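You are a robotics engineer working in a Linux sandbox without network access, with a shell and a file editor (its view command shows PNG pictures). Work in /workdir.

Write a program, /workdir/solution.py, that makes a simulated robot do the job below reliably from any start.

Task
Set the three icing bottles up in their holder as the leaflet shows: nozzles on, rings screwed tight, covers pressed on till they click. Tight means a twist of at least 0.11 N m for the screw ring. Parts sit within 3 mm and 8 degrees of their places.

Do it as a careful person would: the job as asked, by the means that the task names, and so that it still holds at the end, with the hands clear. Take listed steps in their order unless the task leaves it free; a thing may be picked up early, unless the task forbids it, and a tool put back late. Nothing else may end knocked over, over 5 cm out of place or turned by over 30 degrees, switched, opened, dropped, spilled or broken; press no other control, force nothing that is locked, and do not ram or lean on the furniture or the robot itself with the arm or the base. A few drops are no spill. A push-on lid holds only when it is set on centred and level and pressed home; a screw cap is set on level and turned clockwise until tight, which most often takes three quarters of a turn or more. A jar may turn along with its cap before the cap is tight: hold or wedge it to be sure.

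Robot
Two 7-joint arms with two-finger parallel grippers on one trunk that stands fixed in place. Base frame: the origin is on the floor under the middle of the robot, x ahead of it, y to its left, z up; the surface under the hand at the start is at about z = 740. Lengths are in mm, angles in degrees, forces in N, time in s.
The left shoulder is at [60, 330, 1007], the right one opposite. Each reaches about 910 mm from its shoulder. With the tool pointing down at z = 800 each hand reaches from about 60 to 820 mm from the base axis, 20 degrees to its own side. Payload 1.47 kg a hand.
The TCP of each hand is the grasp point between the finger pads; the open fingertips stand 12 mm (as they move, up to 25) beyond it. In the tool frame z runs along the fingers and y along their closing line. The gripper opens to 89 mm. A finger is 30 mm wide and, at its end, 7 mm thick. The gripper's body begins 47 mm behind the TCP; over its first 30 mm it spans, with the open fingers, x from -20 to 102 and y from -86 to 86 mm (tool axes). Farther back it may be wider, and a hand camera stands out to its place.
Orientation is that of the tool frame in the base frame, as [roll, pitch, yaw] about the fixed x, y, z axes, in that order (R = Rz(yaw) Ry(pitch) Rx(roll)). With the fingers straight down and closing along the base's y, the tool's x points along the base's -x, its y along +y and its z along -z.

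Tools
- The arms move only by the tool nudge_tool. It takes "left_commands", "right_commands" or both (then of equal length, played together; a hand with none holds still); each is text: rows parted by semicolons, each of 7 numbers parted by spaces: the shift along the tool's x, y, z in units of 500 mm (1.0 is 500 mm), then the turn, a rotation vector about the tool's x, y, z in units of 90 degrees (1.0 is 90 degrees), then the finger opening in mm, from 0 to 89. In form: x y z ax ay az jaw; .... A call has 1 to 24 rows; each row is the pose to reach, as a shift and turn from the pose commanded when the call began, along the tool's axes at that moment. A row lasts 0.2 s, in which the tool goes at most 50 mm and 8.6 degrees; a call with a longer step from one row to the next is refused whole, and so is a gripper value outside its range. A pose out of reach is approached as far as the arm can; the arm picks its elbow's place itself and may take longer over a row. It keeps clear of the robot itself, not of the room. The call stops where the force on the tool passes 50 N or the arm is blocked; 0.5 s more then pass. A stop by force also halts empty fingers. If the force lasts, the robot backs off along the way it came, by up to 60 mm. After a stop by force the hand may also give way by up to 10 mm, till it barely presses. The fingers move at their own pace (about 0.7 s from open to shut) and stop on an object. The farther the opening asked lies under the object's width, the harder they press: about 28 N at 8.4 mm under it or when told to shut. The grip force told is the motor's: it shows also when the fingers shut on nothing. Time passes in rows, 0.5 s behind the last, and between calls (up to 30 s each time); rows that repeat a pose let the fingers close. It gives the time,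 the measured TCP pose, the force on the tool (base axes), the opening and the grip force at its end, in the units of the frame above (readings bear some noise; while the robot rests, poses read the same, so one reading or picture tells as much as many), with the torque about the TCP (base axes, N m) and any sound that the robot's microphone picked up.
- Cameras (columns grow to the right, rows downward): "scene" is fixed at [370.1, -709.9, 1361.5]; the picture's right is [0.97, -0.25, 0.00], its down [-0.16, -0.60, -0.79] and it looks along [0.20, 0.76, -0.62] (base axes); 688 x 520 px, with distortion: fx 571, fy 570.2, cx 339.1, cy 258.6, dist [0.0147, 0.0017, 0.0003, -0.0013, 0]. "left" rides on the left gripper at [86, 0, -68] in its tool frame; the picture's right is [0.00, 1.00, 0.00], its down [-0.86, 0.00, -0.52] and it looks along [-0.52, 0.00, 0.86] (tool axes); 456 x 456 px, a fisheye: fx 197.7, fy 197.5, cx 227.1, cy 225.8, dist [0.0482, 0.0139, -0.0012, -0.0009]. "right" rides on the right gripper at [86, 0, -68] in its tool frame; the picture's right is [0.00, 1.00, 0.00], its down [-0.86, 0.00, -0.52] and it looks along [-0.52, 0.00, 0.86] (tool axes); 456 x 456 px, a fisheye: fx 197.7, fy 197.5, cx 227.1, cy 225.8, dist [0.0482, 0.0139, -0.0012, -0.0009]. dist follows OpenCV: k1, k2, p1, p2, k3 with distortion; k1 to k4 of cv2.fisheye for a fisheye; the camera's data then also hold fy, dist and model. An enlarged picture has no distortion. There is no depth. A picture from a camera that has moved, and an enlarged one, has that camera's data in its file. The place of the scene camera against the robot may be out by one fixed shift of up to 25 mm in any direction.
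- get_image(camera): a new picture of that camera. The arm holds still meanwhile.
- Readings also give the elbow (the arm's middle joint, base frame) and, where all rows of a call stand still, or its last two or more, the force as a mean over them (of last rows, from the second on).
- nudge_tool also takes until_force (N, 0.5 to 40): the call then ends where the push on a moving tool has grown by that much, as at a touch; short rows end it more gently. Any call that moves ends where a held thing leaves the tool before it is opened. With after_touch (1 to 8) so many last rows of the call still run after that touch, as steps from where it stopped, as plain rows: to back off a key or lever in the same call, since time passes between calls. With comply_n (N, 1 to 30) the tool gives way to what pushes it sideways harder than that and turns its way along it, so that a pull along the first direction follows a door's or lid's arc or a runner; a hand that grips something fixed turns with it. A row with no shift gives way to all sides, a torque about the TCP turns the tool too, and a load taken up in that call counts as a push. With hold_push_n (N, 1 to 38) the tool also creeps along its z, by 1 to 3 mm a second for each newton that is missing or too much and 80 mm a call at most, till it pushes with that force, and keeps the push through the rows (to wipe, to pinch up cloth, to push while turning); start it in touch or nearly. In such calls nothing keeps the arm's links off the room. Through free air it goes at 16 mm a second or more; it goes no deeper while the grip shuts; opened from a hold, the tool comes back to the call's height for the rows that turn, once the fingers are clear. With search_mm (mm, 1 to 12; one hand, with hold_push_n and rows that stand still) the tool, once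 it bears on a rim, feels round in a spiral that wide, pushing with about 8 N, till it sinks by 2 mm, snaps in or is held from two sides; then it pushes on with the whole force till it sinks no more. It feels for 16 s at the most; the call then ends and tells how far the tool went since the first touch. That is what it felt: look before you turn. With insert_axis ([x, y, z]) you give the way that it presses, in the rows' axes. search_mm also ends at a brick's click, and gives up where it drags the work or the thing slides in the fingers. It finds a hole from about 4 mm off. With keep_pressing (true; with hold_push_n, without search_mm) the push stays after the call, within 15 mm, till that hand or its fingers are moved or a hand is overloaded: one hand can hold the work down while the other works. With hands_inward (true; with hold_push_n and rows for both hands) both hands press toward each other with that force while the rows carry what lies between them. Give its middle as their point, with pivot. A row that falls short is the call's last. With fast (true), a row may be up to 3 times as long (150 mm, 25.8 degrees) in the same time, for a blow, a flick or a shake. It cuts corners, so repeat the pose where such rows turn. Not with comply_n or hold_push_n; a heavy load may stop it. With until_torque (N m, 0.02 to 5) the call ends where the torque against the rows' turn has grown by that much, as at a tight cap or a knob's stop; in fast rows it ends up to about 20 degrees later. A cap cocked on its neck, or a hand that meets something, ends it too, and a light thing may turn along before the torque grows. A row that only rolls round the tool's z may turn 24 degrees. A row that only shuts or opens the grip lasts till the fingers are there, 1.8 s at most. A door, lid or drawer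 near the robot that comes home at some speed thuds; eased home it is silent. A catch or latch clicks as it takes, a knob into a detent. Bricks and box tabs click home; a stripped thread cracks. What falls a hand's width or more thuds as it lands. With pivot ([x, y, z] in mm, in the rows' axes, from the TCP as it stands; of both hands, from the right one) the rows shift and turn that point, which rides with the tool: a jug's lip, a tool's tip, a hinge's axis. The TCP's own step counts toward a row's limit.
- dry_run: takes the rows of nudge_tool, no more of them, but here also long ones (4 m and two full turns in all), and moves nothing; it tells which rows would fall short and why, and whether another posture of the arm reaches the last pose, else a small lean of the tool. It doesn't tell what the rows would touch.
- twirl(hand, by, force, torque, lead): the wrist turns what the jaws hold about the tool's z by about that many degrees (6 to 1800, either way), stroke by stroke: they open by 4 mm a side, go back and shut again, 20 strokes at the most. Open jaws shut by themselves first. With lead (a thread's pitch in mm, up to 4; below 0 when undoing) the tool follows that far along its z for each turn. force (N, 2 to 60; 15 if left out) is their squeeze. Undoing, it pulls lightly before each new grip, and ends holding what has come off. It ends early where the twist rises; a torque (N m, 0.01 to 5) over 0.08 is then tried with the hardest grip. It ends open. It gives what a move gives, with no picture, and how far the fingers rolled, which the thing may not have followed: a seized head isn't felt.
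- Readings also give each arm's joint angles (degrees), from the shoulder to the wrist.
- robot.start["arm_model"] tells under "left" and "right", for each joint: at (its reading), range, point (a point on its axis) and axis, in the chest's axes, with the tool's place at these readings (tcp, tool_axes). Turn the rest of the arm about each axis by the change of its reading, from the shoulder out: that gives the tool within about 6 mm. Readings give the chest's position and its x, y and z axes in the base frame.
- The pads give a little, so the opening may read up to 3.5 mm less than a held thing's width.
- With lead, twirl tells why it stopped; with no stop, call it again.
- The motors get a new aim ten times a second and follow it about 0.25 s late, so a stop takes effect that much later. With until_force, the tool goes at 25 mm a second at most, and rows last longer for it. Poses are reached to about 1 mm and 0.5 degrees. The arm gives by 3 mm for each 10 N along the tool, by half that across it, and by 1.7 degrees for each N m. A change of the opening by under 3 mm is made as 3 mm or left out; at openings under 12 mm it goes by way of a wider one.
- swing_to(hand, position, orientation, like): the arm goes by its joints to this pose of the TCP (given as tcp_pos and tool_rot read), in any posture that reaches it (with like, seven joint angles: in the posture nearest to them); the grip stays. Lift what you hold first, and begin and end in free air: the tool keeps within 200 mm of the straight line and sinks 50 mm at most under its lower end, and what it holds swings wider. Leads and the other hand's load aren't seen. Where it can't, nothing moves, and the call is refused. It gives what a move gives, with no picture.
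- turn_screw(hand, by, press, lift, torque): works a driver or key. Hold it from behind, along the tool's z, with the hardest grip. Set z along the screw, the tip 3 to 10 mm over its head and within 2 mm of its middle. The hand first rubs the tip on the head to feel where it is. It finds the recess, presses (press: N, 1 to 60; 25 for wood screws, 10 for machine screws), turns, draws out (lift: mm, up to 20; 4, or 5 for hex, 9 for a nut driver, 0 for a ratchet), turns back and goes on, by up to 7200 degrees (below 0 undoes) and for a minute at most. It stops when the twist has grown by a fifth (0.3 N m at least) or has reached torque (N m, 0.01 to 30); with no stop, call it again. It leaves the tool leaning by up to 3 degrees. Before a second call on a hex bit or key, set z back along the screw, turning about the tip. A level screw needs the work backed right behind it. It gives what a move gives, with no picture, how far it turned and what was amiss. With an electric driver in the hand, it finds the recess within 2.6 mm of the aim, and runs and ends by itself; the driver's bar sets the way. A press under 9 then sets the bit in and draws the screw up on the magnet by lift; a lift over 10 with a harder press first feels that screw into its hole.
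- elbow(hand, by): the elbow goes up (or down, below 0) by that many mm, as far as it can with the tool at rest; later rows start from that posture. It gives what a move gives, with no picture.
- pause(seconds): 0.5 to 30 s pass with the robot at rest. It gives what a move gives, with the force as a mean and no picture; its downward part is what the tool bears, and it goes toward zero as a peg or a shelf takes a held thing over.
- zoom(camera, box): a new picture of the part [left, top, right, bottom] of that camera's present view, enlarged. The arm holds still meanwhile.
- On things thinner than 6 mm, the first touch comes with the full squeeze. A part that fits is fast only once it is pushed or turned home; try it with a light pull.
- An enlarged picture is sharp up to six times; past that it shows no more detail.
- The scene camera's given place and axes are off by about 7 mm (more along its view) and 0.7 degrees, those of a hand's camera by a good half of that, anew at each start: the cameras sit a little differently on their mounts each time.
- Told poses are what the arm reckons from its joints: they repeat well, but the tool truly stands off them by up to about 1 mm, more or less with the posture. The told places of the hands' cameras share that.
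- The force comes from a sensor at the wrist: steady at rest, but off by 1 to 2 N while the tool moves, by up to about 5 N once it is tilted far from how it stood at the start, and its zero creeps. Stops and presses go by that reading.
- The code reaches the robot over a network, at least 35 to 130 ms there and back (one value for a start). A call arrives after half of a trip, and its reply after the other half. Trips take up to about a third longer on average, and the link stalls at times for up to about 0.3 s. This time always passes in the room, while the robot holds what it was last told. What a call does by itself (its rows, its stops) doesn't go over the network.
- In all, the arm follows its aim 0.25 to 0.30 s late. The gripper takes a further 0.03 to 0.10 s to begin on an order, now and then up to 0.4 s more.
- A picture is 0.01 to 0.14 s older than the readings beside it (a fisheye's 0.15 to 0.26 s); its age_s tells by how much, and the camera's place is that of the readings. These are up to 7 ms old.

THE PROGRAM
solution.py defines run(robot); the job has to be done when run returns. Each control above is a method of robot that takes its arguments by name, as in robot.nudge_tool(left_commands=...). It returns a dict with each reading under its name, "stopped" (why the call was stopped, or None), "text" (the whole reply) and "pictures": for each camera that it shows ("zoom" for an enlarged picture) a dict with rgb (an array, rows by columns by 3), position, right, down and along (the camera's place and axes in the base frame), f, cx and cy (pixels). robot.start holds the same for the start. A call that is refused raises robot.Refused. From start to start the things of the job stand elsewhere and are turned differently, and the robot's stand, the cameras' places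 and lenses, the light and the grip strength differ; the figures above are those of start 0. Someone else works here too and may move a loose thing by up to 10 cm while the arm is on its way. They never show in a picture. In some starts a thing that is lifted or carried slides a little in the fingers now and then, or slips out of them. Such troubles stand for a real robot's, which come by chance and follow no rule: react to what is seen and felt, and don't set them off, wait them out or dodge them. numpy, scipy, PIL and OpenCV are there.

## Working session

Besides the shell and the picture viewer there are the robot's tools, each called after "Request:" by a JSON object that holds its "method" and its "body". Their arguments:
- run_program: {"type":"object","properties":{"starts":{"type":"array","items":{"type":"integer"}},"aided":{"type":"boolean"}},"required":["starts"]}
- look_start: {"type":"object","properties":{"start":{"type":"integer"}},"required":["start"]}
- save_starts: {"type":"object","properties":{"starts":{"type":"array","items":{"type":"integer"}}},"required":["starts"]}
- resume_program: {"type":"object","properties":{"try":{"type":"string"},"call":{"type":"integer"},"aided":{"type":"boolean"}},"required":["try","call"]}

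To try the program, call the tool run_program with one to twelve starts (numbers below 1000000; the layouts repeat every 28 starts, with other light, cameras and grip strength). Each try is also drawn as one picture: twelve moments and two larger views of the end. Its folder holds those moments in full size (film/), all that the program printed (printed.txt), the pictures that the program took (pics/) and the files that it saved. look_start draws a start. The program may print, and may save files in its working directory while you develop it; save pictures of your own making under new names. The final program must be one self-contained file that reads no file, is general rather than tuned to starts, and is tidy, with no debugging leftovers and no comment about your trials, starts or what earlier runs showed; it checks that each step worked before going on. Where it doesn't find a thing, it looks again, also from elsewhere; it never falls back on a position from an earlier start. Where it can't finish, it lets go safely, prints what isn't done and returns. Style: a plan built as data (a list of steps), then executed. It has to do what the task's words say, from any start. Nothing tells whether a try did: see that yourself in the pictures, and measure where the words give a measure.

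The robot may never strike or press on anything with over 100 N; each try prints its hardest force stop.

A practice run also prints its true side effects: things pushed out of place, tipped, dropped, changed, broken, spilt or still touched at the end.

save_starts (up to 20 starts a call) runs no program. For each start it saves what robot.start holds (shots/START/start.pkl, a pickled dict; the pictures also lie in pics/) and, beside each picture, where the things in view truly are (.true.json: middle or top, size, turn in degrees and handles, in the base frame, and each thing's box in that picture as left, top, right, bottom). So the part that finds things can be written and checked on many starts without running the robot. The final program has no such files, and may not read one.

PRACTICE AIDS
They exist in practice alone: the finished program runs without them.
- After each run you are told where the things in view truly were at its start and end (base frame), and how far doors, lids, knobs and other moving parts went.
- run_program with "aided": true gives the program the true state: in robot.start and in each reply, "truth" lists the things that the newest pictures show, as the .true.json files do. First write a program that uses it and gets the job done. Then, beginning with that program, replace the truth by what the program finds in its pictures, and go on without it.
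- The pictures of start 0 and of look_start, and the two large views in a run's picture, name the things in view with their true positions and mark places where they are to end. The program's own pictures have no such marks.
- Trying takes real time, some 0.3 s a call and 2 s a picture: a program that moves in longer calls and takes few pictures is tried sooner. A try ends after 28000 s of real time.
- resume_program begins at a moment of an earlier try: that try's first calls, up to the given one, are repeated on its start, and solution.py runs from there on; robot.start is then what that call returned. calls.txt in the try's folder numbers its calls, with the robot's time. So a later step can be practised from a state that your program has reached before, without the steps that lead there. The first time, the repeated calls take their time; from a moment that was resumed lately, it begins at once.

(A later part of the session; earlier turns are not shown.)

```bash
cd /workdir && sed -n 120,243p src/b_shapes.py; cat src/c_vision.py
```

```text
        return outside_by(np.abs(points - self.middle) - self.half)

    def edges(self, eye):
        return self.rims


def outside_by(excess):
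    """The signed distance from a box, given how far each coordinate exceeds it."""
    return length(np.maximum(excess, 0)) + np.minimum(excess.max(-1), 0)


def nozzle_shape(tip, rims, lying):
    return Round(outside=[(13, 0), (13, 1.2), (10.75, 1.2), (10.75, 12), tip], bore=[(9.7, 0), (8, 8)],
                 rims=[(13, 0.5), (9.7, 0), *rims], paint=(3, 26), rests=[(0, 0), (lying, 12.7)])


SHAPES = {
    "holder": Holder(),
    "bottle": Round(outside=[(19.5, 0), (21.8, 2.5), (21.9, 68), (15.7, 74.3), (13.5, 74.3), (13.5, 91.3),
                             (8, 92), (8, 97), (5.7, 102)],
                    bore=[(0, -2), (0, -1)],
                    rims=[(19.5, 0), (21.8, 2.5), (21.8, 64), (22, 68), (15.7, 74.3), (13.4, 91.3), (4.4, 102.2)],
                    paint=(28, 60), rests=[(0, 0), (90, 22)], spout=True),
    "round": nozzle_shape((2.6, 36), [(10.75, 1.5), (1.8, 36)], 104),
    "star": nozzle_shape((4.6, 37), [(10.75, 1.5)], 103),
    "grass": nozzle_shape((6.7, 32.5), [(6.7, 32.5)], 101),
    "ring": Round(outside=[(18.9, 0), (18.9, 19), (13.6, 19), (13.6, 24.2), (12.8, 25)],
                  bore=[(14.4, 0), (14.4, 16), (11.5, 16), (11.5, 25)],
                  rims=[(18.9, 0.4), (18.8, 19), (13.6, 24.2), (11.5, 25), (14.6, 0.4), (11.6, 16)],
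                  paint=(2, 18), rests=[(0, 0), (90, 19), (180, 25)]),
    "cover": Round(outside=[(16.25, 0), (16.65, 9), (13.8, 40), (11.7, 41.7)],
                   bore=[(14.7, 0), (13.7, 1), (13.6, 7), (11, 39)],
                   rims=[(16.25, 0), (14.7, 0), (13.9, 1.15), (13.8, 40), (11.7, 41.7)],
                   paint=(3, 38), rests=[(96, 17.6), (0, 0), (180, 41.7)]),
}
OPEN = 89.0


@dataclass(eq=False)
class Part:
    """A thing of the job. colour tells the bottle that it belongs to, tint how it looks, sunk how far
    fastening has drawn it down."""

    kind: str
    colour: str
    tint: str
    pose: np.ndarray = None
    mounted: bool = False
    fastened: bool = False
    sunk: float = 0.0
    lost_at: np.ndarray = None
    missed_at: list = field(default_factory=list)
    shape: object = None

    def __post_init__(self):
        self.shape = self.shape or SHAPES[self.kind]

    @property
    def middle(self):
        return place(self.pose, self.shape.middle)

    @property
    def points(self):
        return place(self.pose, self.shape.hull)

    @property
    def lying(self):
        return 20 < tilt_of(self.pose) < 160

    @property
    def plausibility(self):
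        """A lost part is likeliest to lie near where it was lost, and in its usual way."""
        strayed = 0 if self.lost_at is None else length(self.middle[:2] - self.lost_at[:2])
        usual = abs(tilt_of(self.pose) - self.shape.rests[0][0]) < 20
        return max(1 - strayed / 800, 0.6) * (1 if usual else 0.9)

    def lose(self):
        self.lost_at = self.lost_at if self.pose is None else self.middle
        self.pose, self.mounted = None, False

    def misses_near(self, point):
        """How often it was looked for in vain about there."""
        return sum(length(point - missed) < 15 for missed in self.missed_at)

    def __str__(self):
        return f"{self.kind} nozzle" if self.kind in NOZZLE_OF.values() else f"{self.colour} {self.kind}"


def resting_pose(shape, rest, spot, heading):
    """The pose of a shape that lies on a level surface with its middle over a spot of it."""
    pose = turn(z=heading) @ turn(y=rest[0])
    return shifted(pose, spot - (*place(pose, shape.middle)[:2], -rest[1]))


def fingertip(width):
    """How far the fingertips stand beyond the TCP at this opening."""
    return np.interp(width, (0, 21, 44, 66, OPEN), (25, 24.5, 23, 19, 12))


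def hand_solids(width):
    """The hand as convex solids in the tool frame, each from two rectangles (x, x, y, y, z)."""
    tip, pad, knuckle = fingertip(width), width / 2, 54 + 0.3 * width
    finger = [((-15, 15, pad, pad + 7, tip), (-15, 15, pad, pad + 13, tip - 9)),
              ((-15, 15, pad, pad + 13, tip - 9), (-15, 15, pad, pad + 14, tip - 40)),
              ((-14, 14, pad + 3, pad + 22, tip - 36), (-20, 20, 8, knuckle, -60))]
    mirrored = [tuple((a, b, -d, -c, z) for a, b, c, d, z in ends) for ends in finger]
    body = [((-25, 25, -45, 45, -47), (-30, 30, -52, 52, -85))]
    behind = [((-30, 30, -52, 52, -85), (-38, 38, -52, 52, -150)),
              ((-58, -35, -16, 16, -77), (-58, -35, -16, 16, -122)),
              ((72, 102, -16, 16, -60), (30, 102, -16, 16, -100))]
    return [np.array([[(x, y, z) for x, y in product((a, b), (c, d))] for a, b, c, d, z in ends], float)
            for ends in finger + mirrored + body + behind]


def hand_points(width):
    """Points spread through the hand, and which of them belong to the fingertips."""
    clouds = []
    for index, solid in enumerate(hand_solids(width)):
        counts = 2 + (np.ptp(solid.reshape(-1, 3), axis=0) / (12 if index < 6 else 26)).astype(int)
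        shares = [np.linspace((1, 0), (0, 1), count) for count in counts]
        clouds.append(np.einsum("ia,jb,kc,cabd->ijkd", *shares, solid.reshape(2, 2, 2, 3)).reshape(-1, 3))
    points = np.vstack(clouds)
    return points, points[:, 2] > fingertip(width) - 30


# ---------------------------------------------------------------- pictures

HUES = {"red": (0, 16), "blue": (220, 25), "green": (120, 35), "gold": (42, 16)}


def camera_pose(picture):
    return pose_of(picture["position"], np.column_stack([picture[k] for k in ("right", "down", "along")]))


class View:
    """An enlarged picture, with its edges and colours worked out."""

    def __init__(self, picture, correction, aim, tool, width):
        self.told, self.correction = camera_pose(picture), correction
        self.focal, self.centre = picture["f"], np.array([picture["cx"], picture["cy"]])
        self.pixel = local(self.told, aim)[2] / self.focal
        self.rgb = picture["rgb"]
        mask = np.ones(self.rgb.shape[:2], np.uint8)
        for solid in hand_solids(width)[:7]:
            corners = self.project(place(tool, solid.reshape(-1, 3)))
            cv2.fillConvexPoly(mask, cv2.convexHull(corners.astype(np.int32)), 0)
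        margin = 2 * int(1.5 * self.focal / 110) + 1
        self.clear = cv2.erode(mask, np.ones((margin, margin), np.uint8)).astype(np.float32)
        self.edges = self.find_edges()
        self.soft_edges = cv2.GaussianBlur(self.edges, (0, 0), max(1.0, 0.8 / self.pixel))

    def find_edges(self):
        """Thin edges as vectors of at most unit length, at twice the angle of their normal."""
        blur = np.clip(0.25 / self.pixel, 0.9, 1.6)
        image = cv2.GaussianBlur(np.sqrt(self.rgb.astype(np.float32) + 8), (0, 0), blur)
        dx, dy = (cv2.Sobel(image, -1, *order, scale=blur / 8) for order in ((1, 0), (0, 1)))
        xx, yy, xy = (dx * dx).sum(2), (dy * dy).sum(2), (dx * dy).sum(2)
        floor = 0.02 + 4 * np.median(xx + yy)
        strongest = cv2.dilate(xx + yy, np.ones((2 * round(blur) + 3,) * 2, np.uint8))
        return np.dstack([xx - yy, 2 * xy]) / (strongest + floor)[..., None]

    @cached_property
    def tints(self):
        """For each tint, how much each pixel looks like it."""
        rgb = cv2.GaussianBlur(self.rgb.astype(np.float32), (0, 0), 0.8)
        pale = rgb[(rgb.min(2) > 0.65 * rgb.max(2)) & (rgb.min(2) > 50)]
        hue, saturation, value = cv2.split(cv2.cvtColor(
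            rgb / (np.median(pale, 0) if len(pale) else np.float32(150)), cv2.COLOR_RGB2HSV))
        vivid = np.clip((saturation - 0.15) / 0.2, 0, 1) * (value > 0.1)
        tints = {name: vivid * (np.abs((hue - mean + 180) % 360 - 180) < spread)
                 for name, (mean, spread) in HUES.items()}
        grey = self.rgb.max(2)
        coarse = cv2.resize(grey, None, fx=self.pixel / 2, fy=self.pixel / 2, interpolation=cv2.INTER_AREA)
        shade = 1 - grey / (cv2.resize(cv2.medianBlur(coarse, 31), grey.shape[::-1]) + 1.0)
        tints["black"] = (1 - vivid) * np.clip((0.42 - value) / 0.15, 0, 1)
        tints["silver"] = (1 - vivid) * np.clip((value - 0.2) / 0.15, 0, 1) * np.clip((shade - 0.04) / 0.1, 0, 1)
        return {name: tint.astype(np.float32) for name, tint in tints.items()}

    @property
    def camera(self):
        return self.told @ self.correction

    @property
    def eye(self):
        return self.camera[:3, 3]

    def project(self, points):
        rays = local(self.camera, points)
        return rays[..., :2] / np.maximum(rays[..., 2:], 1) * self.focal + self.centre

    def sample(self, image, points):
        """The image's values where a list or a table of points shows; 0 outside the picture."""
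        pixels = self.project(points).astype(np.float32)
        values = cv2.remap(image, pixels.reshape(len(points), -1, 2), None, cv2.INTER_LINEAR)
        return values.reshape(points.shape[:-1] + image.shape[2:])

    def shows(self, points):
        """Which points are in the picture and clear of the fingers."""
        return self.sample(self.clear, points) > 0.99


def hidden(shape, pose, points, eye):
    """Which of the points the shape hides from the eye."""
    points, eye = local(pose, points), local(pose, eye)
    rays = unit(eye - points)
    nearest = ((shape.middle - points) * rays).sum(1)
    passing = (length(points + nearest[:, None] * rays - shape.middle) < shape.size) & (nearest > -shape.size)
    first = np.maximum(nearest[passing] - shape.size, 0.8)
    depths = first[:, None] + np.arange(0, 2 * shape.size, max(1.2, shape.size / 30))
    passing[passing] = shape.contains(points[passing, None] + depths[..., None] * rays[passing, None]).any(1)
    return passing


@dataclass
class Outline:
    """The edges that a shape shows in a view: points, the way across the edge, the edge vector
    expected in the picture and the length that each point stands for."""

    points: np.ndarray
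    across: np.ndarray
    expected: np.ndarray
    weights: np.ndarray


def outline(shape, pose, view, others=()):
    eye = view.eye
    points, steps = shape.edges(local(pose, eye))
    points, steps = place(pose, points), steps @ pose[:3, :3].T
    seen = view.shows(points) & (points[:, 2] > TABLE - 2)
    for solid, where in [(shape, pose)] + [(other.shape, other.pose) for other in others]:
        if seen.any():
            seen[seen] = ~hidden(solid, where, points[seen], eye)
    points, steps = points[seen], steps[seen]
    across = np.cross(unit(eye - points), steps)
    du, dv = unit(view.project(points + 0.1 * steps) - view.project(points)).T
    return Outline(points, unit(across), np.column_stack([dv * dv - du * du, -2 * du * dv]), length(across))


def match(line, view, reach):
    """How far across the outline the nearest fitting edge lies at each point, and how clear it is."""
    offsets = np.linspace(-1.5, 1.5, 2 * int(2.5 * reach / view.pixel) + 5) * reach
    probes = line.points[:, None] + offsets[:, None] * line.across[:, None]
    response = (view.sample(view.edges, probes) * line.expected[:, None]).sum(2)
    before, here, after = response[:, :-2], response[:, 1:-1], response[:, 2:]
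    peaks = np.where((here > before) & (here >= after), np.maximum(here, 0), 0)
    best = np.arange(len(peaks)), (peaks * np.exp(-(offsets[1:-1] / reach) ** 2)).argmax(1)
    bend = np.maximum(2 * here[best] - before[best] - after[best], 1e-6)
    fine = np.clip((after[best] - before[best]) / (2 * bend), -0.5, 0.5)
    return offsets[1:-1][best[1]] + fine * (offsets[1] - offsets[0]), peaks[best]


def agreement(line, view, shifts):
    """For each of a table of shifts, how much of the shifted outline lies on edges."""
    keep = slice(None, None, 1 + len(line.points) // 90)
    edges = view.sample(view.soft_edges, shifts.reshape(-1, 1, 3) + line.points[keep])
    score = np.einsum("snk,nk->s", edges, (line.expected * line.weights[:, None])[keep])
    return keep.step * score.reshape(shifts.shape[:2])


def match_whole(line, view, reach):
    """Like match, but the outline is shifted as one piece."""
    ray = unit(line.points.mean(0) - view.eye)
    sideways = unit(np.cross(ray, view.camera[:3, 1]))
    shifts = shift_table(reach, 1, sideways, np.cross(ray, sideways))
    score = agreement(line, view, shifts) / (line.weights.sum() + 30)
    return line.across @ shifts.reshape(-1, 3)[score.argmax()], np.full(len(line.points), max(0, score.max()))


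def support(shape, pose, views, others=(), strict=False):
    """The share of the shape's outline that the pictures bear out. If strict, it is a geometric mean
    over sectors, so that edges on one side alone count for little."""
    found, total = 0.0, 30.0
    for view in views:
        line = outline(shape, pose, view, others)
        if line.weights.sum() > 16:
            reach = 0.3 + 0.8 * view.pixel
            offsets, clearness = match(line, view, reach)
            bearings = heading_of((view.project(line.points) - view.project(place(pose, shape.middle))).T)
            sectors = (bearings // 45 % 8).astype(int)
            borne = np.bincount(sectors, line.weights * clearness * np.exp(-(offsets / reach) ** 2 / 2))
            lengths = np.bincount(sectors, line.weights)
            shares = borne[lengths > 2] / lengths[lengths > 2]
            found += lengths.sum() * (np.exp(np.log(shares + 0.03).mean()) - 0.03) if strict else borne.sum()
            total += lengths.sum()
    return found / total


def tint_share(part, views, others=()):
    """The share of the part's best coloured patch that has its tint in the pictures."""
    found, total = np.zeros(2), np.ones(2)
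    for view in views:
        for index, patch in enumerate(part.shape.painted(local(part.pose, view.eye))):
            points = place(part.pose, patch)
            weights = view.sample(view.clear, points)
            for other in others:
                weights *= ~hidden(other.shape, other.pose, points, view.eye)
            found[index] += weights @ view.sample(view.tints[part.tint], points)
            total[index] += weights.sum()
    return (found / total).max()


def likeness(part, views, others=(), lenience=0.0):
    """How well the pictures bear out the part in its pose, by outline and tint. lenience is the share
    that the outline earns alone."""
    share = tint_share(part, views, others) if part.tint else 1
    return support(part.shape, part.pose, views, others, strict=True) * np.interp(share, (0, 0.5), (lenience, 1))


def scan(shape, poses, shifts, views, others=(), slack=0):
    """Tries each pose at each of a table of shifts; gives the best score and pose. With slack, each
    view may be off by so many cells of that table."""
    best = (-1.0, poses[0])
    for pose in poses:
        found, total = np.zeros(shifts.shape[:2]), 30.0
        for view in views:
            line = outline(shape, pose, view, others)
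            if len(line.points):
                found += ndimage.maximum_filter(agreement(line, view, shifts), 2 * slack + 1)
                total += line.weights.sum()
        found = ndimage.uniform_filter(found, slack | 1) / total
        if found.max() > best[0]:
            best = (found.max(), shifted(pose, shifts.reshape(-1, 3)[found.argmax()]))
    return best


def shift_table(radius, step, first=(1, 0, 0), second=(0, 1, 0)):
    ticks = step * np.arange(-round(radius / step), round(radius / step) + 1)
    return ticks[:, None, None] * np.array(first, float) + ticks[None, :, None] * np.array(second, float)


def freedom(shift, spin, axes=np.eye(3)):
    """How a fit may move a thing: the spreads of its shift and turn along three axes."""
    return np.kron(np.eye(2), axes) * (*shift, *np.radians(spin))


ON_TABLE = freedom((8, 8, 0), (0, 0, 10))
IN_SPACE = freedom((8, 8, 8), (0, 0, 0))
ANY_WAY = freedom((8, 8, 8), (15, 15, 15))


def fit(parts, play, views, reaches, others=(), camera_play=0.0):
    """Moves the parts till their outlines lie on the edges of the pictures. reaches tells how far each
    round looks for an edge. With camera_play (mm), the cameras' corrections are fitted too."""
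    corrections = list({id(view.correction): view.correction for view in views if camera_play}.values())
    camera_play = camera_play * freedom((1, 1, 1), (0.1, 0.1, 0.1))
    moved = np.zeros((len(parts) + len(corrections), 6))
    for reach in reaches:
        normal, pull = np.eye(moved.size), -moved.ravel()
        for (index, part), view in product(enumerate(parts), views):
            line = outline(part.shape, part.pose, view, [p for p in (*parts, *others) if p is not part])
            if not len(line.points):
                continue
            span = reach + view.pixel
            offsets, clearness = (match_whole if reach > 3 else match)(line, view, span)
            weights = line.weights / 6 * clearness ** 2 / (1 + (offsets / (0.4 * span)) ** 2) / (0.3 * span) ** 2
            slopes = np.zeros((len(offsets), *moved.shape))
            slopes[:, index] = np.hstack([line.across, np.cross(line.points - part.middle, line.across)]) @ play
            for slot, correction in enumerate(corrections, len(parts)):
                if correction is view.correction:
                    across, rays = line.across @ view.camera[:3, :3], local(view.camera, line.points)
                    slopes[:, slot] = -np.hstack([across, np.cross(rays, across)]) @ camera_play
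            slopes = slopes.reshape(len(offsets), -1)
            normal += slopes.T @ (slopes * weights[:, None])
            pull = pull + slopes.T @ (weights * offsets)
        steps = np.linalg.solve(normal, pull).reshape(-1, 6)
        moved += steps
        for part, step in zip(parts, steps):
            twist = play @ step
            part.pose = shifted(turned(part.pose, np.degrees(twist[3:]), part.middle), twist[:3])
        for correction, step in zip(corrections, steps[len(parts):]):
            twist = camera_play @ step
            correction[:] = correction @ shifted(turn(*np.degrees(twist[3:])), twist[:3])


def refit(part, poses, shifts, play, views, others=()):
    """Fits a part from its known pose and from the best finds of a scan. Gives the support and the pose
    of the best fit; of two as good, that is the nearer."""
    finds = sorted((scan(part.shape, [pose], shifts, views, others) for pose in poses), key=lambda find: -find[0])
    trials = [replace(part)] + [replace(part, pose=pose) for _, pose in finds[:4]]
    for trial in trials:
        fit([trial], play, views, (2, 1, 0.5, 0.3, 0.3), others)
    fits = [(support(part.shape, trial.pose, views, others), trial.pose) for trial in trials]
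    return max(fits, key=lambda found: found[0] - 0.005 * length(found[1][:3, 3] - part.pose[:3, 3])
               - 0.01 * min(length(rotvec_between(part.pose, found[1])), 6))


# ---------------------------------------------------------------- finding things on the table

CELL = 4.0
SLACK = 3


def table_grid(height):
    xs, ys = (np.arange(low, high, CELL) for low, high in AREA.T)
    return np.stack(np.meshgrid(xs, ys, [height], indexing="ij"), -1)[:, :, 0]


def table_map(views, tint, height):
    """The mean over the views of a tint, laid onto a level plane."""
    grid = table_grid(height)
    clear = [view.sample(view.clear, grid) for view in views]
    return sum(c * view.sample(view.tints[tint], grid) for c, view in zip(clear, views)) / (sum(clear) + 0.3)


def spots(chart, height, count, size=8.0):
    """The places where small patches of a table map stand out most from their surroundings."""
    around = ndimage.gaussian_filter(chart, 3 * size / CELL)
    blobs = (ndimage.gaussian_filter(chart, size / CELL) - around) * (1 - around) ** 2
    peaks = (blobs == ndimage.maximum_filter(blobs, 7)) & (blobs > 0.01)
    return table_grid(height)[peaks][np.argsort(-blobs[peaks])[:count]]


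def find_holder(holder, views, others):
    """The holder's pose: about where it was, or where three colour tags stand in a row."""
    height = TABLE + 2 * Holder.half[2]
    charts = {colour: ndimage.gaussian_filter(table_map(views, colour, height), 1.2)
              for colour in COLOURS}
    guesses = []
    for spot, heading in product(spots(charts["blue"], height, 10, 5.0), range(0, 360, 3)):
        pose = pose_of(spot) @ turn(z=heading) @ pose_of(-Holder.holes["blue"] - Holder.tag)
        cells = {c: (place(pose, Holder.holes[c] + Holder.tag)[:2] - AREA[0]) / CELL for c in COLOURS}
        guesses.append((min(ndimage.map_coordinates(charts[c], cells[c][:, None], order=1)[0] for c in COLOURS),
                        pose))
    poses = [pose for _, pose in sorted(guesses, key=lambda guess: -guess[0])[:6]]
    poses = [pose @ turn(z=angle) for pose in (*poses, holder.pose) if pose is not None for angle in (-1, 1)]
    return scan(holder.shape, poses, shift_table(16, 2), views, others, SLACK)[1]


def swivels(thing, angles):
    """A thing's pose turned on the table by these angles, if it lies on its side."""
    return [turned(thing.pose, angle * UP, thing.middle) for angle in (angles if thing.lying else [0])]


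def tinted_spots(part, views):
    """Spots of the table over which the pictures show the part's tint."""
    levels = [(TABLE + 12, 12, 8.0)] + [(TABLE + part.shape.height, 3, 4.0)] * part.shape.spout
    return np.vstack([spots(table_map(views, part.tint, height), TABLE, count, size) for height, count, size in levels])


def sightings(part, rests, places, views, others, slack=0):
    """How a part may lie about these places in one of these ways, each as (score, the part there)."""
    shape, found = part.shape, []
    for spot, rest in product(places, rests):
        near = [view for view in views if view.shows(spot[None] + 12 * UP)[0]]
        around = [other for other in others if length(other.middle - spot) < other.shape.size + 90]
        trial = replace(part, pose=resting_pose(shape, rest, spot, 0))
        score, trial.pose = scan(shape, swivels(trial, range(0, 360, 15)), shift_table(9 + shape.size / 4, 2),
                                 near, around, slack)
        if slack:
            score *= min(1, tint_share(trial, near, around) / 0.5)
        else:
            trial.pose = scan(shape, swivels(trial, range(-9, 10, 3)), shift_table(5, 1), near, around)[1]
            fit([trial], ON_TABLE, near, (2, 1, 0.5), around)
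            score = likeness(trial, near, around)
        found.append((score * 0.75 ** part.misses_near(trial.middle), trial))
    return found


def find_all(parts, views, fixed, least, upset=False, slack=0, places=tinted_spots):
    """Gives the parts their likeliest poses about the places, no two in one place; returns those found.
    Unless they may be upset, they are taken to lie in their usual way."""
    found = []
    for group in ([p for p in parts if p.kind == "bottle"], [p for p in parts if p.kind != "bottle"]):
        offers = [(score * trial.plausibility, trial, part) for part in group for score, trial in
                  sightings(part, part.shape.rests[:None if upset else 1], places(part, views), views, fixed + found,
                            slack) if score > least]
        for _, trial, part in sorted(offers, key=lambda offer: -offer[0]):
            if part not in found and all(other.shape.distance(local(other.pose, trial.middle)) > 5
                                         for other in fixed + found):
                part.pose = trial.pose
                found.append(part)
    return found
```

```bash
cd /workdir && python3 - <<'E'
import cv2,numpy as np,glob,re
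d='runs/034_start149/pics/'
ns=[216,218,222,230,234,238,242,247,251,255,259,272]
t=[]
for n in ns:
    f=glob.glob(d+f'{n:03d}_zoom.png')
    im=cv2.resize(cv2.imread(f[0]),(340,340),interpolation=cv2.INTER_AREA); cv2.putText(im,str(n),(5,22),0,0.8,(0,255,255),2); t.append(im)
cv2.imwrite('/tmp/m.png',np.vstack([np.hstack(t[i:i+4]) for i in range(0,12,4)]))
E
cat dev/wrap.py; cat dev/build.py; cat dev/odd3.py
```

```text
# ======== dev only ========
import pickle as _pk, time as _tm, traceback as _tb
RESUME = __RESUME__
STOP_AT = __STOP__
_log = open("log.txt", "w", buffering=1)
_G = dict(n=0, t=0.0, depth=0, looks=0, job=None, truth=None, cmd={})
def _L(*a): print("  " * _G["depth"] + " ".join(str(x) for x in a), file=_log)
def _r(v, n=1): return np.round(np.asarray(v, float), n).tolist()
_ORDER = [("holder", "wooden"), ("bottle", "red"), ("round", "red"), ("bottle", "blue"), ("star", "blue"), ("bottle", "green"), ("grass", "green"),
          ("ring", "red"), ("cover", "red"), ("ring", "blue"), ("cover", "blue"), ("ring", "green"), ("cover", "green")]
def _true_near(part):
    key = {"holder": "holder", "bottle": "icing bottle", "ring": "screw ring", "cover": "nozzle cover"}.get(part.kind, part.kind + " nozzle")
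    th = [t for t in (_G["truth"] or []) if key in t["name"]]
    if not th or part.pose is None: return ""
    t = min(th, key=lambda t: length(np.array(t["centre"]) - part.middle))
    return f"err={_r(part.middle - t['centre'])} ttilt={t.get('tilt')}"
class _Robot:
    def __init__(s, robot): s._r = robot; s.start = robot.start; s.Refused = robot.Refused
    def __getattr__(s, name):
        def f(**k):
            try: r = getattr(s._r, name)(**k)
            except s.Refused as e:
                _L("REFUSED", name, e, k); raise
            _G["n"] += 1; _G["t"] = r.get("time", _G["t"])
            if "truth" in r: _G["truth"] = r["truth"]
            h = k.get("hand") or ("left" if "left_commands" in k else "right" if "right_commands" in k else None)
            if h:
                rows = k.get(h + "_commands", "")
                last = [float(v) for v in rows.split(";")[-1].split()] if rows else None
                opt = {a: b for a, b in k.items() if not a.endswith("commands") and a not in ("hand", "position", "orientation", "like", "insert_axis")}
                _L(f"#{_G['n']} {_G['t']:.1f} {name[:5]} {h[0]}", f"n={rows.count(';') + 1} d={_r(np.array(last[:3]) * 500)} a={_r(np.array(last[3:6]) * 90)} j={last[6]:.0f}" if rows else f"to={_r(k['position'])} like={[round(v) for v in k['like']]}", opt or "",
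                   "p=", r[h + "_tcp_pos"], r[h + "_tool_rot"], "F=", r[h + "_ft_force"], "T=", r[h + "_wrist_torque"], "w=", r[h + "_grip_width"], r[h + "_finger_force"], "q=", [round(v) for v in r[h + "_joint angles"]],
                   ("STOP " + r["stopped"][:90]) if r.get("stopped") else "", ("HEARD " + str(r["heard"])) if r.get("heard") else "")
                if "search_mm" in k: _L("TEXT", r["text"][:400].replace("\n", " | "), {a: b for a, b in r.items() if not a.startswith(("left_", "right_", "chest", "text", "truth", "pictures"))})
            return r
        return f
def _state(job):
    rig = job.rig
    return dict(parts=[(p.pose, p.mounted, p.fastened, p.missed_at, p.sunk, p.lost_at) for p in job.planner.things], bounds=job.planner.bounds, corr=rig.corrections, jaws=rig.jaws,
                held=job.planner.things.index(job.held) if job.held else None, grip=job.grip, hand=job.hand, flags=(job.surveys, job.surveyed, job.inspected),
                state={k: v for k, v in rig.state.items() if k != "pictures"}, start=_G["start"], n=_G["n"], unloaded=rig.unloaded)
def _restore(job, d):
    for p, v in zip(job.planner.things, d["parts"]): p.pose, p.mounted, p.fastened, p.missed_at, p.sunk, p.lost_at = (*v, None)[:6]
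    job.planner.bounds = d["bounds"]; job.rig.jaws = d["jaws"]; job.rig.state.update(d["state"]); job.rig.unloaded = np.ravel(d["unloaded"])[:3]
    for h in HANDS: job.rig.corrections[h][:] = d["corr"][h]
    job.held = None if d["held"] is None else job.planner.things[d["held"]]; job.grip = d["grip"]; job.hand = d["hand"]
    job.surveys, job.surveyed, job.inspected = d["flags"]
class _Stop(BaseException): pass
def _trace(cls, name, after=None, save=False, quiet=False):
    old = getattr(cls, name)
    def f(self, *a, **k):
        if save and _G["depth"] == 0:
            _pk.dump(_state(self), open(f"state{_G['n']:04d}.pkl", "wb"))
            if STOP_AT and STOP_AT in f"{name} {a[0] if a else ''}": raise _Stop
        label = f"{name}({', '.join(str(x) for x in a if isinstance(x, (Part, int, float)) and (name != 'refind' or isinstance(x, Part)))})"
        if not quiet: _L(("== " if _G["depth"] == 0 else "") + label, f"[call {_G['n']}, t={_G['t']:.0f}]" if _G["depth"] == 0 else "")
        before = a[0].pose if a and isinstance(a[0], Part) else self.held.pose if getattr(self, "held", None) else None
        _G["depth"] += 1
        try: out = old(self, *a, **k)
        except Trouble as e:
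            _L("TROUBLE in", label, e, _G.get("like") if quiet else ""); raise
        finally: _G["depth"] -= 1
        if after: _L("->", label, after(self, a, out, before))
        return out
    setattr(cls, name, f)
_support = support
def support(*a, **k):
    v = _support(*a, **k); _G["like"] = round(float(v), 2); return v
_refit = refit
def refit(*a):
    v = _refit(*a); _G["like"] = round(float(v[0]), 2); return v
_look = Rig.look
def _look2(self, hand, point, radius):
    v = _look(self, hand, point, radius); _G["looks"] += 1; _G["view"] = v
    pic = dict(self.reply["pictures"]["zoom"]); pic["rgb"] = cv2.imencode(".png", pic["rgb"])[1]
    _pk.dump(dict(pic=pic, hand=hand, aim=point, pose=self.pose(hand), w=self.read(hand, "grip_width"), job=_state(_G["job"]), truth=_G["truth"]), open(f"view{_G['n']:04d}.pkl", "wb"))
    _L(f"#{_G['n']} look {hand[0]} r={radius:.0f} px={v.pixel:.2f} age={pic.get('age_s')}")
    return v
Rig.look = _look2
for _n in ("mount", "screw", "press", "inspect", "take_stock", "withdraw"): _trace(Job, _n, save=True)
_trace(Job, "survey", save=True, after=lambda s, a, o, b: "".join(f"\n      {p} {None if p.pose is None else (_r(p.middle), round(tilt_of(p.pose)))} m={p.mounted} {_true_near(p)}" for p in s.planner.things))
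_trace(Job, "take", after=lambda s, a, o, b: f"{_true_near(a[0])} tilt={tilt_of(a[0].pose):.1f} corr={_r(s.rig.corrections[s.hand][:3, 3])}")
_trace(Planner, "low_way", quiet=True, after=lambda s, a, o, b: o and [round(p[2, 3]) for p in o[::3]])
_trace(Planner, "arm_clear", quiet=True, after=lambda s, a, o, b: o)
for _n in ("let_go", "insert", "lay_down", "shove", "release", "park", "carry", "track_down"): _trace(Job, _n)
_trace(Job, "settle", after=lambda s, a, o, b: o, quiet=True)
_trace(Job, "stroke", after=lambda s, a, o, b: f"torque {o:.3f}", quiet=True)
_trace(Planner, "pushing", quiet=True, after=lambda s, a, o, b: f"{o[0].hand} cost={o[0].cost:.0f} lean={180 - tilt_of(o[0].pose):.0f} shift={_r(o[1])}")
_trace(Job, "perches", quiet=True, after=lambda s, a, o, b: f"{o} mounted={a[0].mounted} like={_G['like']} tilt={o and _r(tilt_of(a[0].pose))} {_true_near(a[0])}")
_trace(Job, "reach", after=lambda s, a, o, b: f"high by {o:.1f}")
_trace(Job, "lower", after=lambda s, a, o, b: f"gap {o:.1f}", quiet=True)
_trace(Job, "click_home", after=lambda s, a, o, b: a[0].fastened, quiet=True)
_trace(Job, "refind", quiet=True, after=lambda s, a, o, b: f"like={_G['like']} moved={_r(a[0].pose[:3, 3] - b[:3, 3])} {_true_near(a[0])}")
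_trace(Job, "sits", quiet=True, after=lambda s, a, o, b: f"{o} like={_G['like']} off={o and _r(a[0].pose[:3, 3] - s.seat(a[0])[:3, 3])} {_true_near(a[0])}")
_trace(Job, "refit_held", quiet=True, after=lambda s, a, o, b: f"sup={support(s.held.shape, s.held.pose, [a[0]]):.2f} moved={_r(s.held.pose[:3, 3] - b[:3, 3])} tool={_r((s.held.middle - place(b, s.held.shape.middle)) @ s.tool[:3, :3])} turn={_r(rotvec_between(b, s.held.pose) @ s.tool[:3, :3])} {_true_near(s.held)}")
_trace(Planner, "route", quiet=True, after=lambda s, a, o, b: o and f"{o[0].hand} cost={o[0].cost:.0f} lean={180 - tilt_of(o[0].pose):.0f} direct={o[1] is a[1]}")
_trace(Planner, "sweep", quiet=True, after=lambda s, a, o, b: f"{o[0].hand} cost={o[0].cost:.0f} lean={180 - tilt_of(o[0].pose):.0f} angle={o[1]}")
_init = Job.__init__
def _init2(self, robot):
    _G["job"] = self
    if RESUME:
        d = _pk.load(open(RESUME, "rb")); now = robot.start; robot.start = _G["start"] = d["start"]; _G["n"] = d["n"]
        _init(self, robot); _restore(self, d); self.rig.state.update({k: v for k, v in now.items() if k != "pictures"})
    else:
        st = dict(robot.start); st["pictures"] = {h: {**st["pictures"][h], "rgb": [0] * len(st["pictures"][h]["rgb"])} for h in HANDS}; _G["start"] = st
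        _init(self, robot)
Job.__init__ = _init2
_run = run
def run(robot):
    t = _tm.time()
    try: _run(_Robot(robot))
    except _Stop: _L("stopped as asked")
    except Exception: _L(_tb.format_exc()); raise
    finally: _L(f"END calls={_G['n']} sim={_G['t']:.0f} real={_tm.time() - t:.0f}")
"""build.py [final] [resume=PATH] [stop=TEXT] [extra=FILE]"""
import sys,glob
a=dict((x.split('=',1)+[True])[:2] for x in sys.argv[1:])
s=''.join(open(f).read() for f in sorted(glob.glob('/workdir/src/[a-z]_*.py')))
if 'final' not in a:
    if 'extra' in a: s+='\n\n'+open(a['extra']).read()
    s+=open('/workdir/dev/wrap.py').read().replace('__RESUME__',repr(a.get('resume'))).replace('__STOP__',repr(a.get('stop')))
open('/workdir/solution.py','w').write(s); compile(s,'s','exec'); print(len(s.splitlines()),'lines')

_SIG = {0: [583.0, -33.0], 1: [648.0, -85.0], 2: [607.0, 10.0], 3: [593.0, -41.0], 4: [658.0, 4.0], 5: [474.0, 21.0], 6: [590.0, -51.0], 7: [519.0, 165.0], 8: [674.0, -96.0], 9: [482.0, 51.0], 10: [657.0, -23.0], 11: [642.0, 19.0], 12: [638.0, -99.0], 13: [619.0, 107.0], 14: [651.0, 50.0], 15: [643.0, 68.0], 16: [673.0, -74.0], 17: [649.0, 90.0], 18: [567.0, 52.0], 19: [413.0, 113.0], 20: [614.0, -47.0], 21: [403.0, 26.0], 22: [659.0, -17.0], 23: [598.0, 65.0], 24: [595.0, -23.0], 25: [588.0, 9.0], 26: [737.0, 89.0], 27: [531.0, 14.0]}
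_TESTS = {
 21: {"red cover": "upside", "blue ring": "upside"},
 22: {"blue cover": "upside", "round nozzle": "lie"},
 23: {"green cover": "upside", "red ring": "upside"},
 24: {"red cover": "upside", "star nozzle": "lie"},
 25: {"blue cover": "upside", "green bottle": "lie"},
 26: {"green cover": "upside", "grass nozzle": "lie"},
 27: {"red cover": "upside", "green ring": "upside"},
 0: {"blue cover": "upside", "red bottle": "lie beside"},
 1: {"green cover": "upside", "blue ring": "lie beside"},
 2: {"red cover": "upside beside", "round nozzle": "lie beside"},
 3: {"blue cover": "upside beside", "red ring": "upside beside"},
 4: {"green cover": "upside", "blue cover": "upright beside"},
}
_pending = None
_mount0 = Job.mount
def _odd_mount(self, part):
    """Sets a part down gently in an odd place and forgets where, to try the search and the recovery."""
    global _pending
    if _pending is None:
        layout = min(_SIG, key=lambda k: length(self.holder.middle[:2] - _SIG[k]))
        _pending = dict(_TESTS.get(layout, {})); _L("LAYOUT", layout, _pending)
    test = part.pose is not None and _pending.pop(str(part), None)
    if not test: return _mount0(self, part)
    pl, rests = self.planner, part.shape.rests
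    rest = (next(r for r in rests if 20 < r[0] < 160) if "lie" in test or "upside" in test else next(r for r in rests if r[0] == 0) if "upright" in test else rests[0])
    if "lie" in test and part.kind in TINTS: rest = (62, 2 - place(turn(y=62), part.shape.hull)[:, 2].min())
    def put(spots, rest):
        for spot in spots:
            for goal in pl.stopovers(part, spot, [rest]):
                if min(t.shape.distance(local(t.pose, place(goal, part.shape.hull))).min() for t in pl.standing(part)) < -0.5: continue
                st = pl.transfer(part, goal)
                if np.isfinite(st.cost):
                    self.take(part, st); self.lay_down(goal); return True
        _L("ODD: no way")
    if "top" in test:
        spots = place(self.holder.pose, [(x, y, 30) for x, y in ((42, 26), (-42, 26), (42, -26), (-42, -26), (42, 30), (-42, 30), (42, -30), (-42, -30), (42, 0), (-42, 0), (114, 30), (-114, 30), (114, -30), (-114, -30))])
    else:
        spots = list(pl.free_spots(part, 4))
    _L("ODD", part, test)
    if test != "beside": put(spots, rest)
    if "upside" in test: put(list(pl.free_spots(part, 4)), next(r for r in rests if r[0] == 180))
    if "beside" in test:
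        def outlets(part):
            for heading in range(0, 360, 10):
                steps = np.outer(range(0, 401, 4), turn(z=heading)[:3, 0])
                gaps = np.array([t.shape.distance(local(t.pose, part.points + steps[:, None])).min(1) for t in pl.standing(part)])
                hit = np.flatnonzero(gaps.min(0) < 4)
                if len(hit) and hit[0] > 1 and gaps[:, hit[0]].argmin() == 0:
                    yield heading, hit[0] / 3, steps[[*range(0, hit[0], 5), hit[0]]]
        pl.outlets = outlets
        try: self.shove(part)
        finally: del pl.outlets
    part.lose(); self.surveyed = False
Job.mount = _odd_mountTraceback (most recent call last):
  File "<stdin>", line 7, in <module>
IndexError: list index out of range
```

View /tmp/m.png

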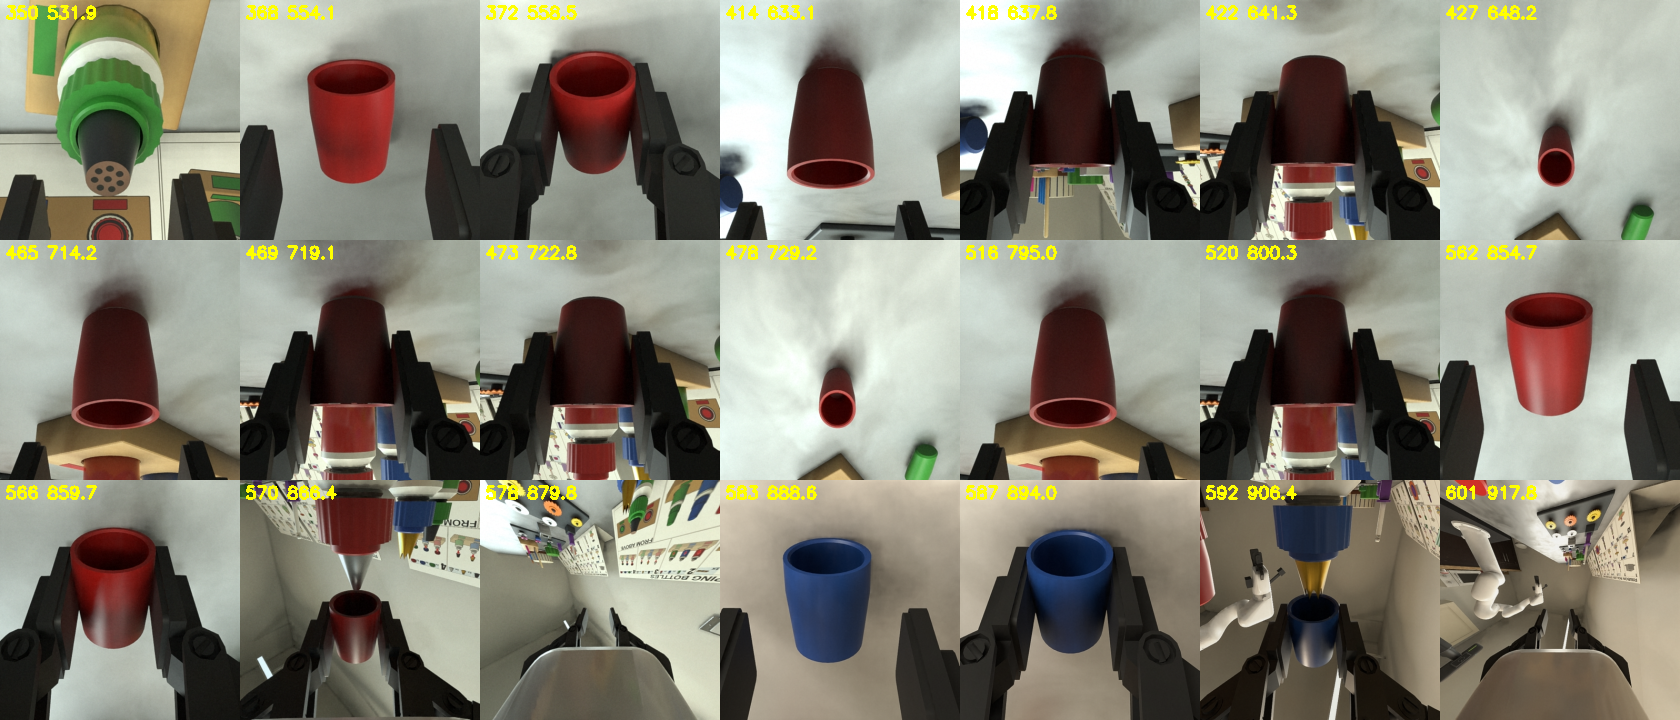

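```bash
cd /workdir && ls runs/034_start149/pics | grep png | sort -n | awk -F_ '$1>205 && $1<300' | tr '\n' ' '; cat > dev/pm.py <<'E'
import cv2,numpy as np,glob,re,sys
d=f'/workdir/runs/{sys.argv[1]}/pics/'; lo,hi=int(sys.argv[2]),int(sys.argv[3]); size=int(sys.argv[4]) if len(sys.argv)>4 else 260
fs=sorted((int(re.findall(r'(\d+)_zoom',f)[0]),f) for f in glob.glob(d+'*zoom.png'))
t=[]
for n,f in fs:
    if lo<=n<=hi:
        im=cv2.resize(cv2.imread(f),(size,size),interpolation=cv2.INTER_AREA); cv2.putText(im,str(n),(5,22),0,0.7,(0,255,255),2); t.append(im)
c=max(1,1600//size)
t+=[np.zeros_like(t[0])]*(-len(t)%c)
cv2.imwrite('/tmp/m.png',np.vstack([np.hstack(t[i:i+c]) for i in range(0,len(t),c)]))
E
python3 dev/pm.py 034_start149 214 275 260
```

```text
224_zoom.png 250_zoom.png 252_zoom.png 256_zoom.png 263_zoom.png 264_zoom.png 265_zoom.png 267_zoom.png 268_zoom.png 269_zoom.png 271_zoom.png 272_zoom.png 273_zoom.png 275_zoom.png 276_zoom.png 277_zoom.png 280_zoom.png 281_zoom.png 282_zoom.png 284_zoom.png 285_zoom.png 286_zoom.png 289_zoom.png 290_zoom.png 291_zoom.png 293_zoom.png 294_zoom.png 295_zoom.png 298_zoom.png 
```

View /tmp/m.png

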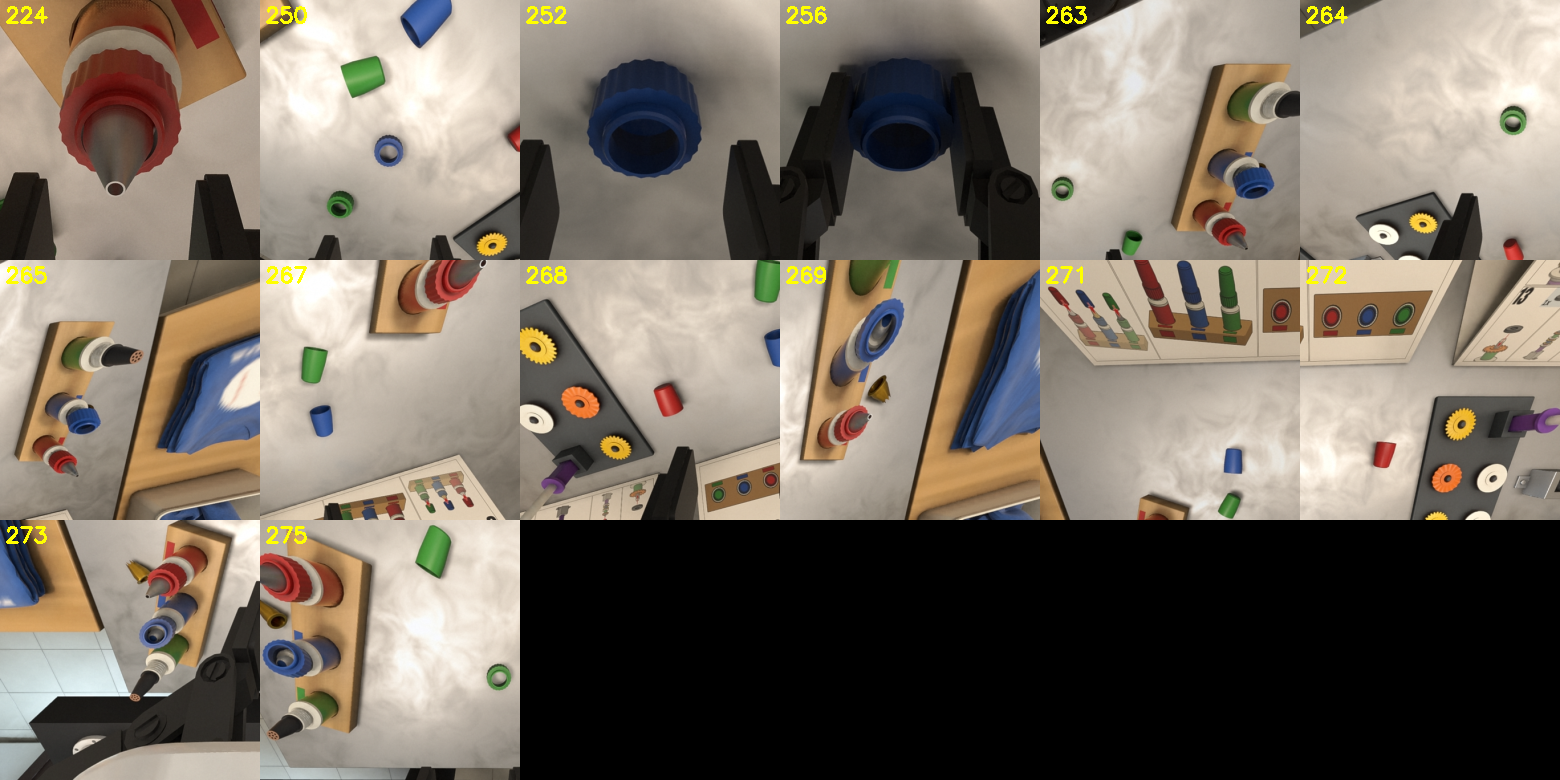

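Request:
{"method": "save_starts", "body": {"starts": [149]}}

```text
shots/149: start.pkl, pics/000_scene.true.json, pics/000_right.true.json, pics/000_left.true.json
```

```bash
cd /workdir
cp -r src dev/src_034; cat dev/sv.py; cat dev/p5.py | head -60; cat runs/034_start149/pics/263_zoom.json
```

```text
"""sv.py cols scale run:n run:n ... -> /tmp/m.png with the believed outlines (suffix r = raw)"""
import sys; sys.path.insert(0,'/workdir/dev')
from vt import *
ims=[]
for a in sys.argv[3:]:
    if ':' in a: run,a=a.split(':'); run=run+'/../'+run if False else run
    v,job,d=lview(run,int(a.rstrip('r'))); im=overlay(v,[] if a.endswith('r') else job.planner.standing(),float(sys.argv[2]))
    cv2.putText(im,run[-7:]+':'+a,(5,20),0,.6,(255,255,0),2); ims.append(im)
sheet(ims,int(sys.argv[1]))
"""p5.py first last : odd rests, plans with execution error"""
import sys; sys.path.insert(0,'/workdir/dev')
from p4 import *
def noisy(r,grip,s=1.0):
    return grip@shifted(turn(*(s*r.normal(0,(.4,.6,.4)))),s*r.normal(0,(.8,.3,.6)))
def trial(seed,kind,rest):
    r=np.random.default_rng(seed+1000); P=make(seed); st=pickle.load(open(f'shots/{seed%28}/start.pkl','rb')); pl=Planner({h:Arm(h,st) for h in HANDS},P); pl.note_bounds()
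    order=['bottle','round','star','grass','ring','cover']; cands=[p for p in P if p.kind==kind]; p=cands[seed%len(cands)]
    seat=lambda q: pose_of(place(P[0].pose,Holder.holes[q.colour]+(0,0,SEATS[q.kind]-(7.5 if q.kind=='ring' and q is not p else 0))))
    for q in P[1:]:
        if order.index(q.kind)<order.index(kind): q.pose=seat(q)
    for _ in range(999):
        p.pose=resting_pose(p.shape,rest,np.array([*r.uniform(pl.bounds[0]+20,pl.bounds[1]-20),740]),r.uniform(0,360))
        if all(o.shape.distance(local(o.pose,p.points)).min()>5 for o in P if o is not p): break
    goal=seat(p); s=f'{seed} {kind} {rest[0]} at {np.round(p.middle[:2])}:'
    for leg in range(6):
        way=pl.route(p,goal)
        if way:
            stn,to=way; grip=np.linalg.inv(p.pose)@stn.pose
            ok=np.mean([np.isfinite(pl.putting(stn.hand,p,noisy(r,grip),to,*EXEC).cost) for _ in range(10)])
            put=pl.putting(stn.hand,p,grip,to).pose
            lean=lambda T: round(np.degrees(np.arctan2(T[2,0],-T[2,2])))
            s+=f" {stn.hand[0].upper()}{stn.cost:.0f}({lean(stn.pose)}>{lean(put)} to {tilt_of(to):.0f}) ok={ok:.1f}"+(' <<<<' if ok<1 else ''); p.pose=to
            if to is goal: break
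        else:
            try: stn,sh=pl.pushing(p); p.pose=shifted(p.pose,sh-5*unit(sh)); s+=' shove'
            except Trouble: s+=' FAIL'; break
    else: s+=' LOOP'
    print(s,flush=True)
EXEC=(LEEWAY,)
if __name__=='__main__':
    kinds=sys.argv[3:] or ['cover','ring','bottle','round','grass']
    for seed in range(int(sys.argv[1]),int(sys.argv[2])):
        for kind in kinds:
            for rest in SHAPES[kind].rests: trial(seed,kind,rest)
{"position": [315.6, -139.7, 1097.7], "right": [0.343, 0.9393, 0.0013], "down": [0.8018, -0.2934, 0.5206], "along": [0.4894, -0.1775, -0.8538], "f": 375.8, "cx": 62.8, "cy": 386.1, "age_s": 0.216}
```

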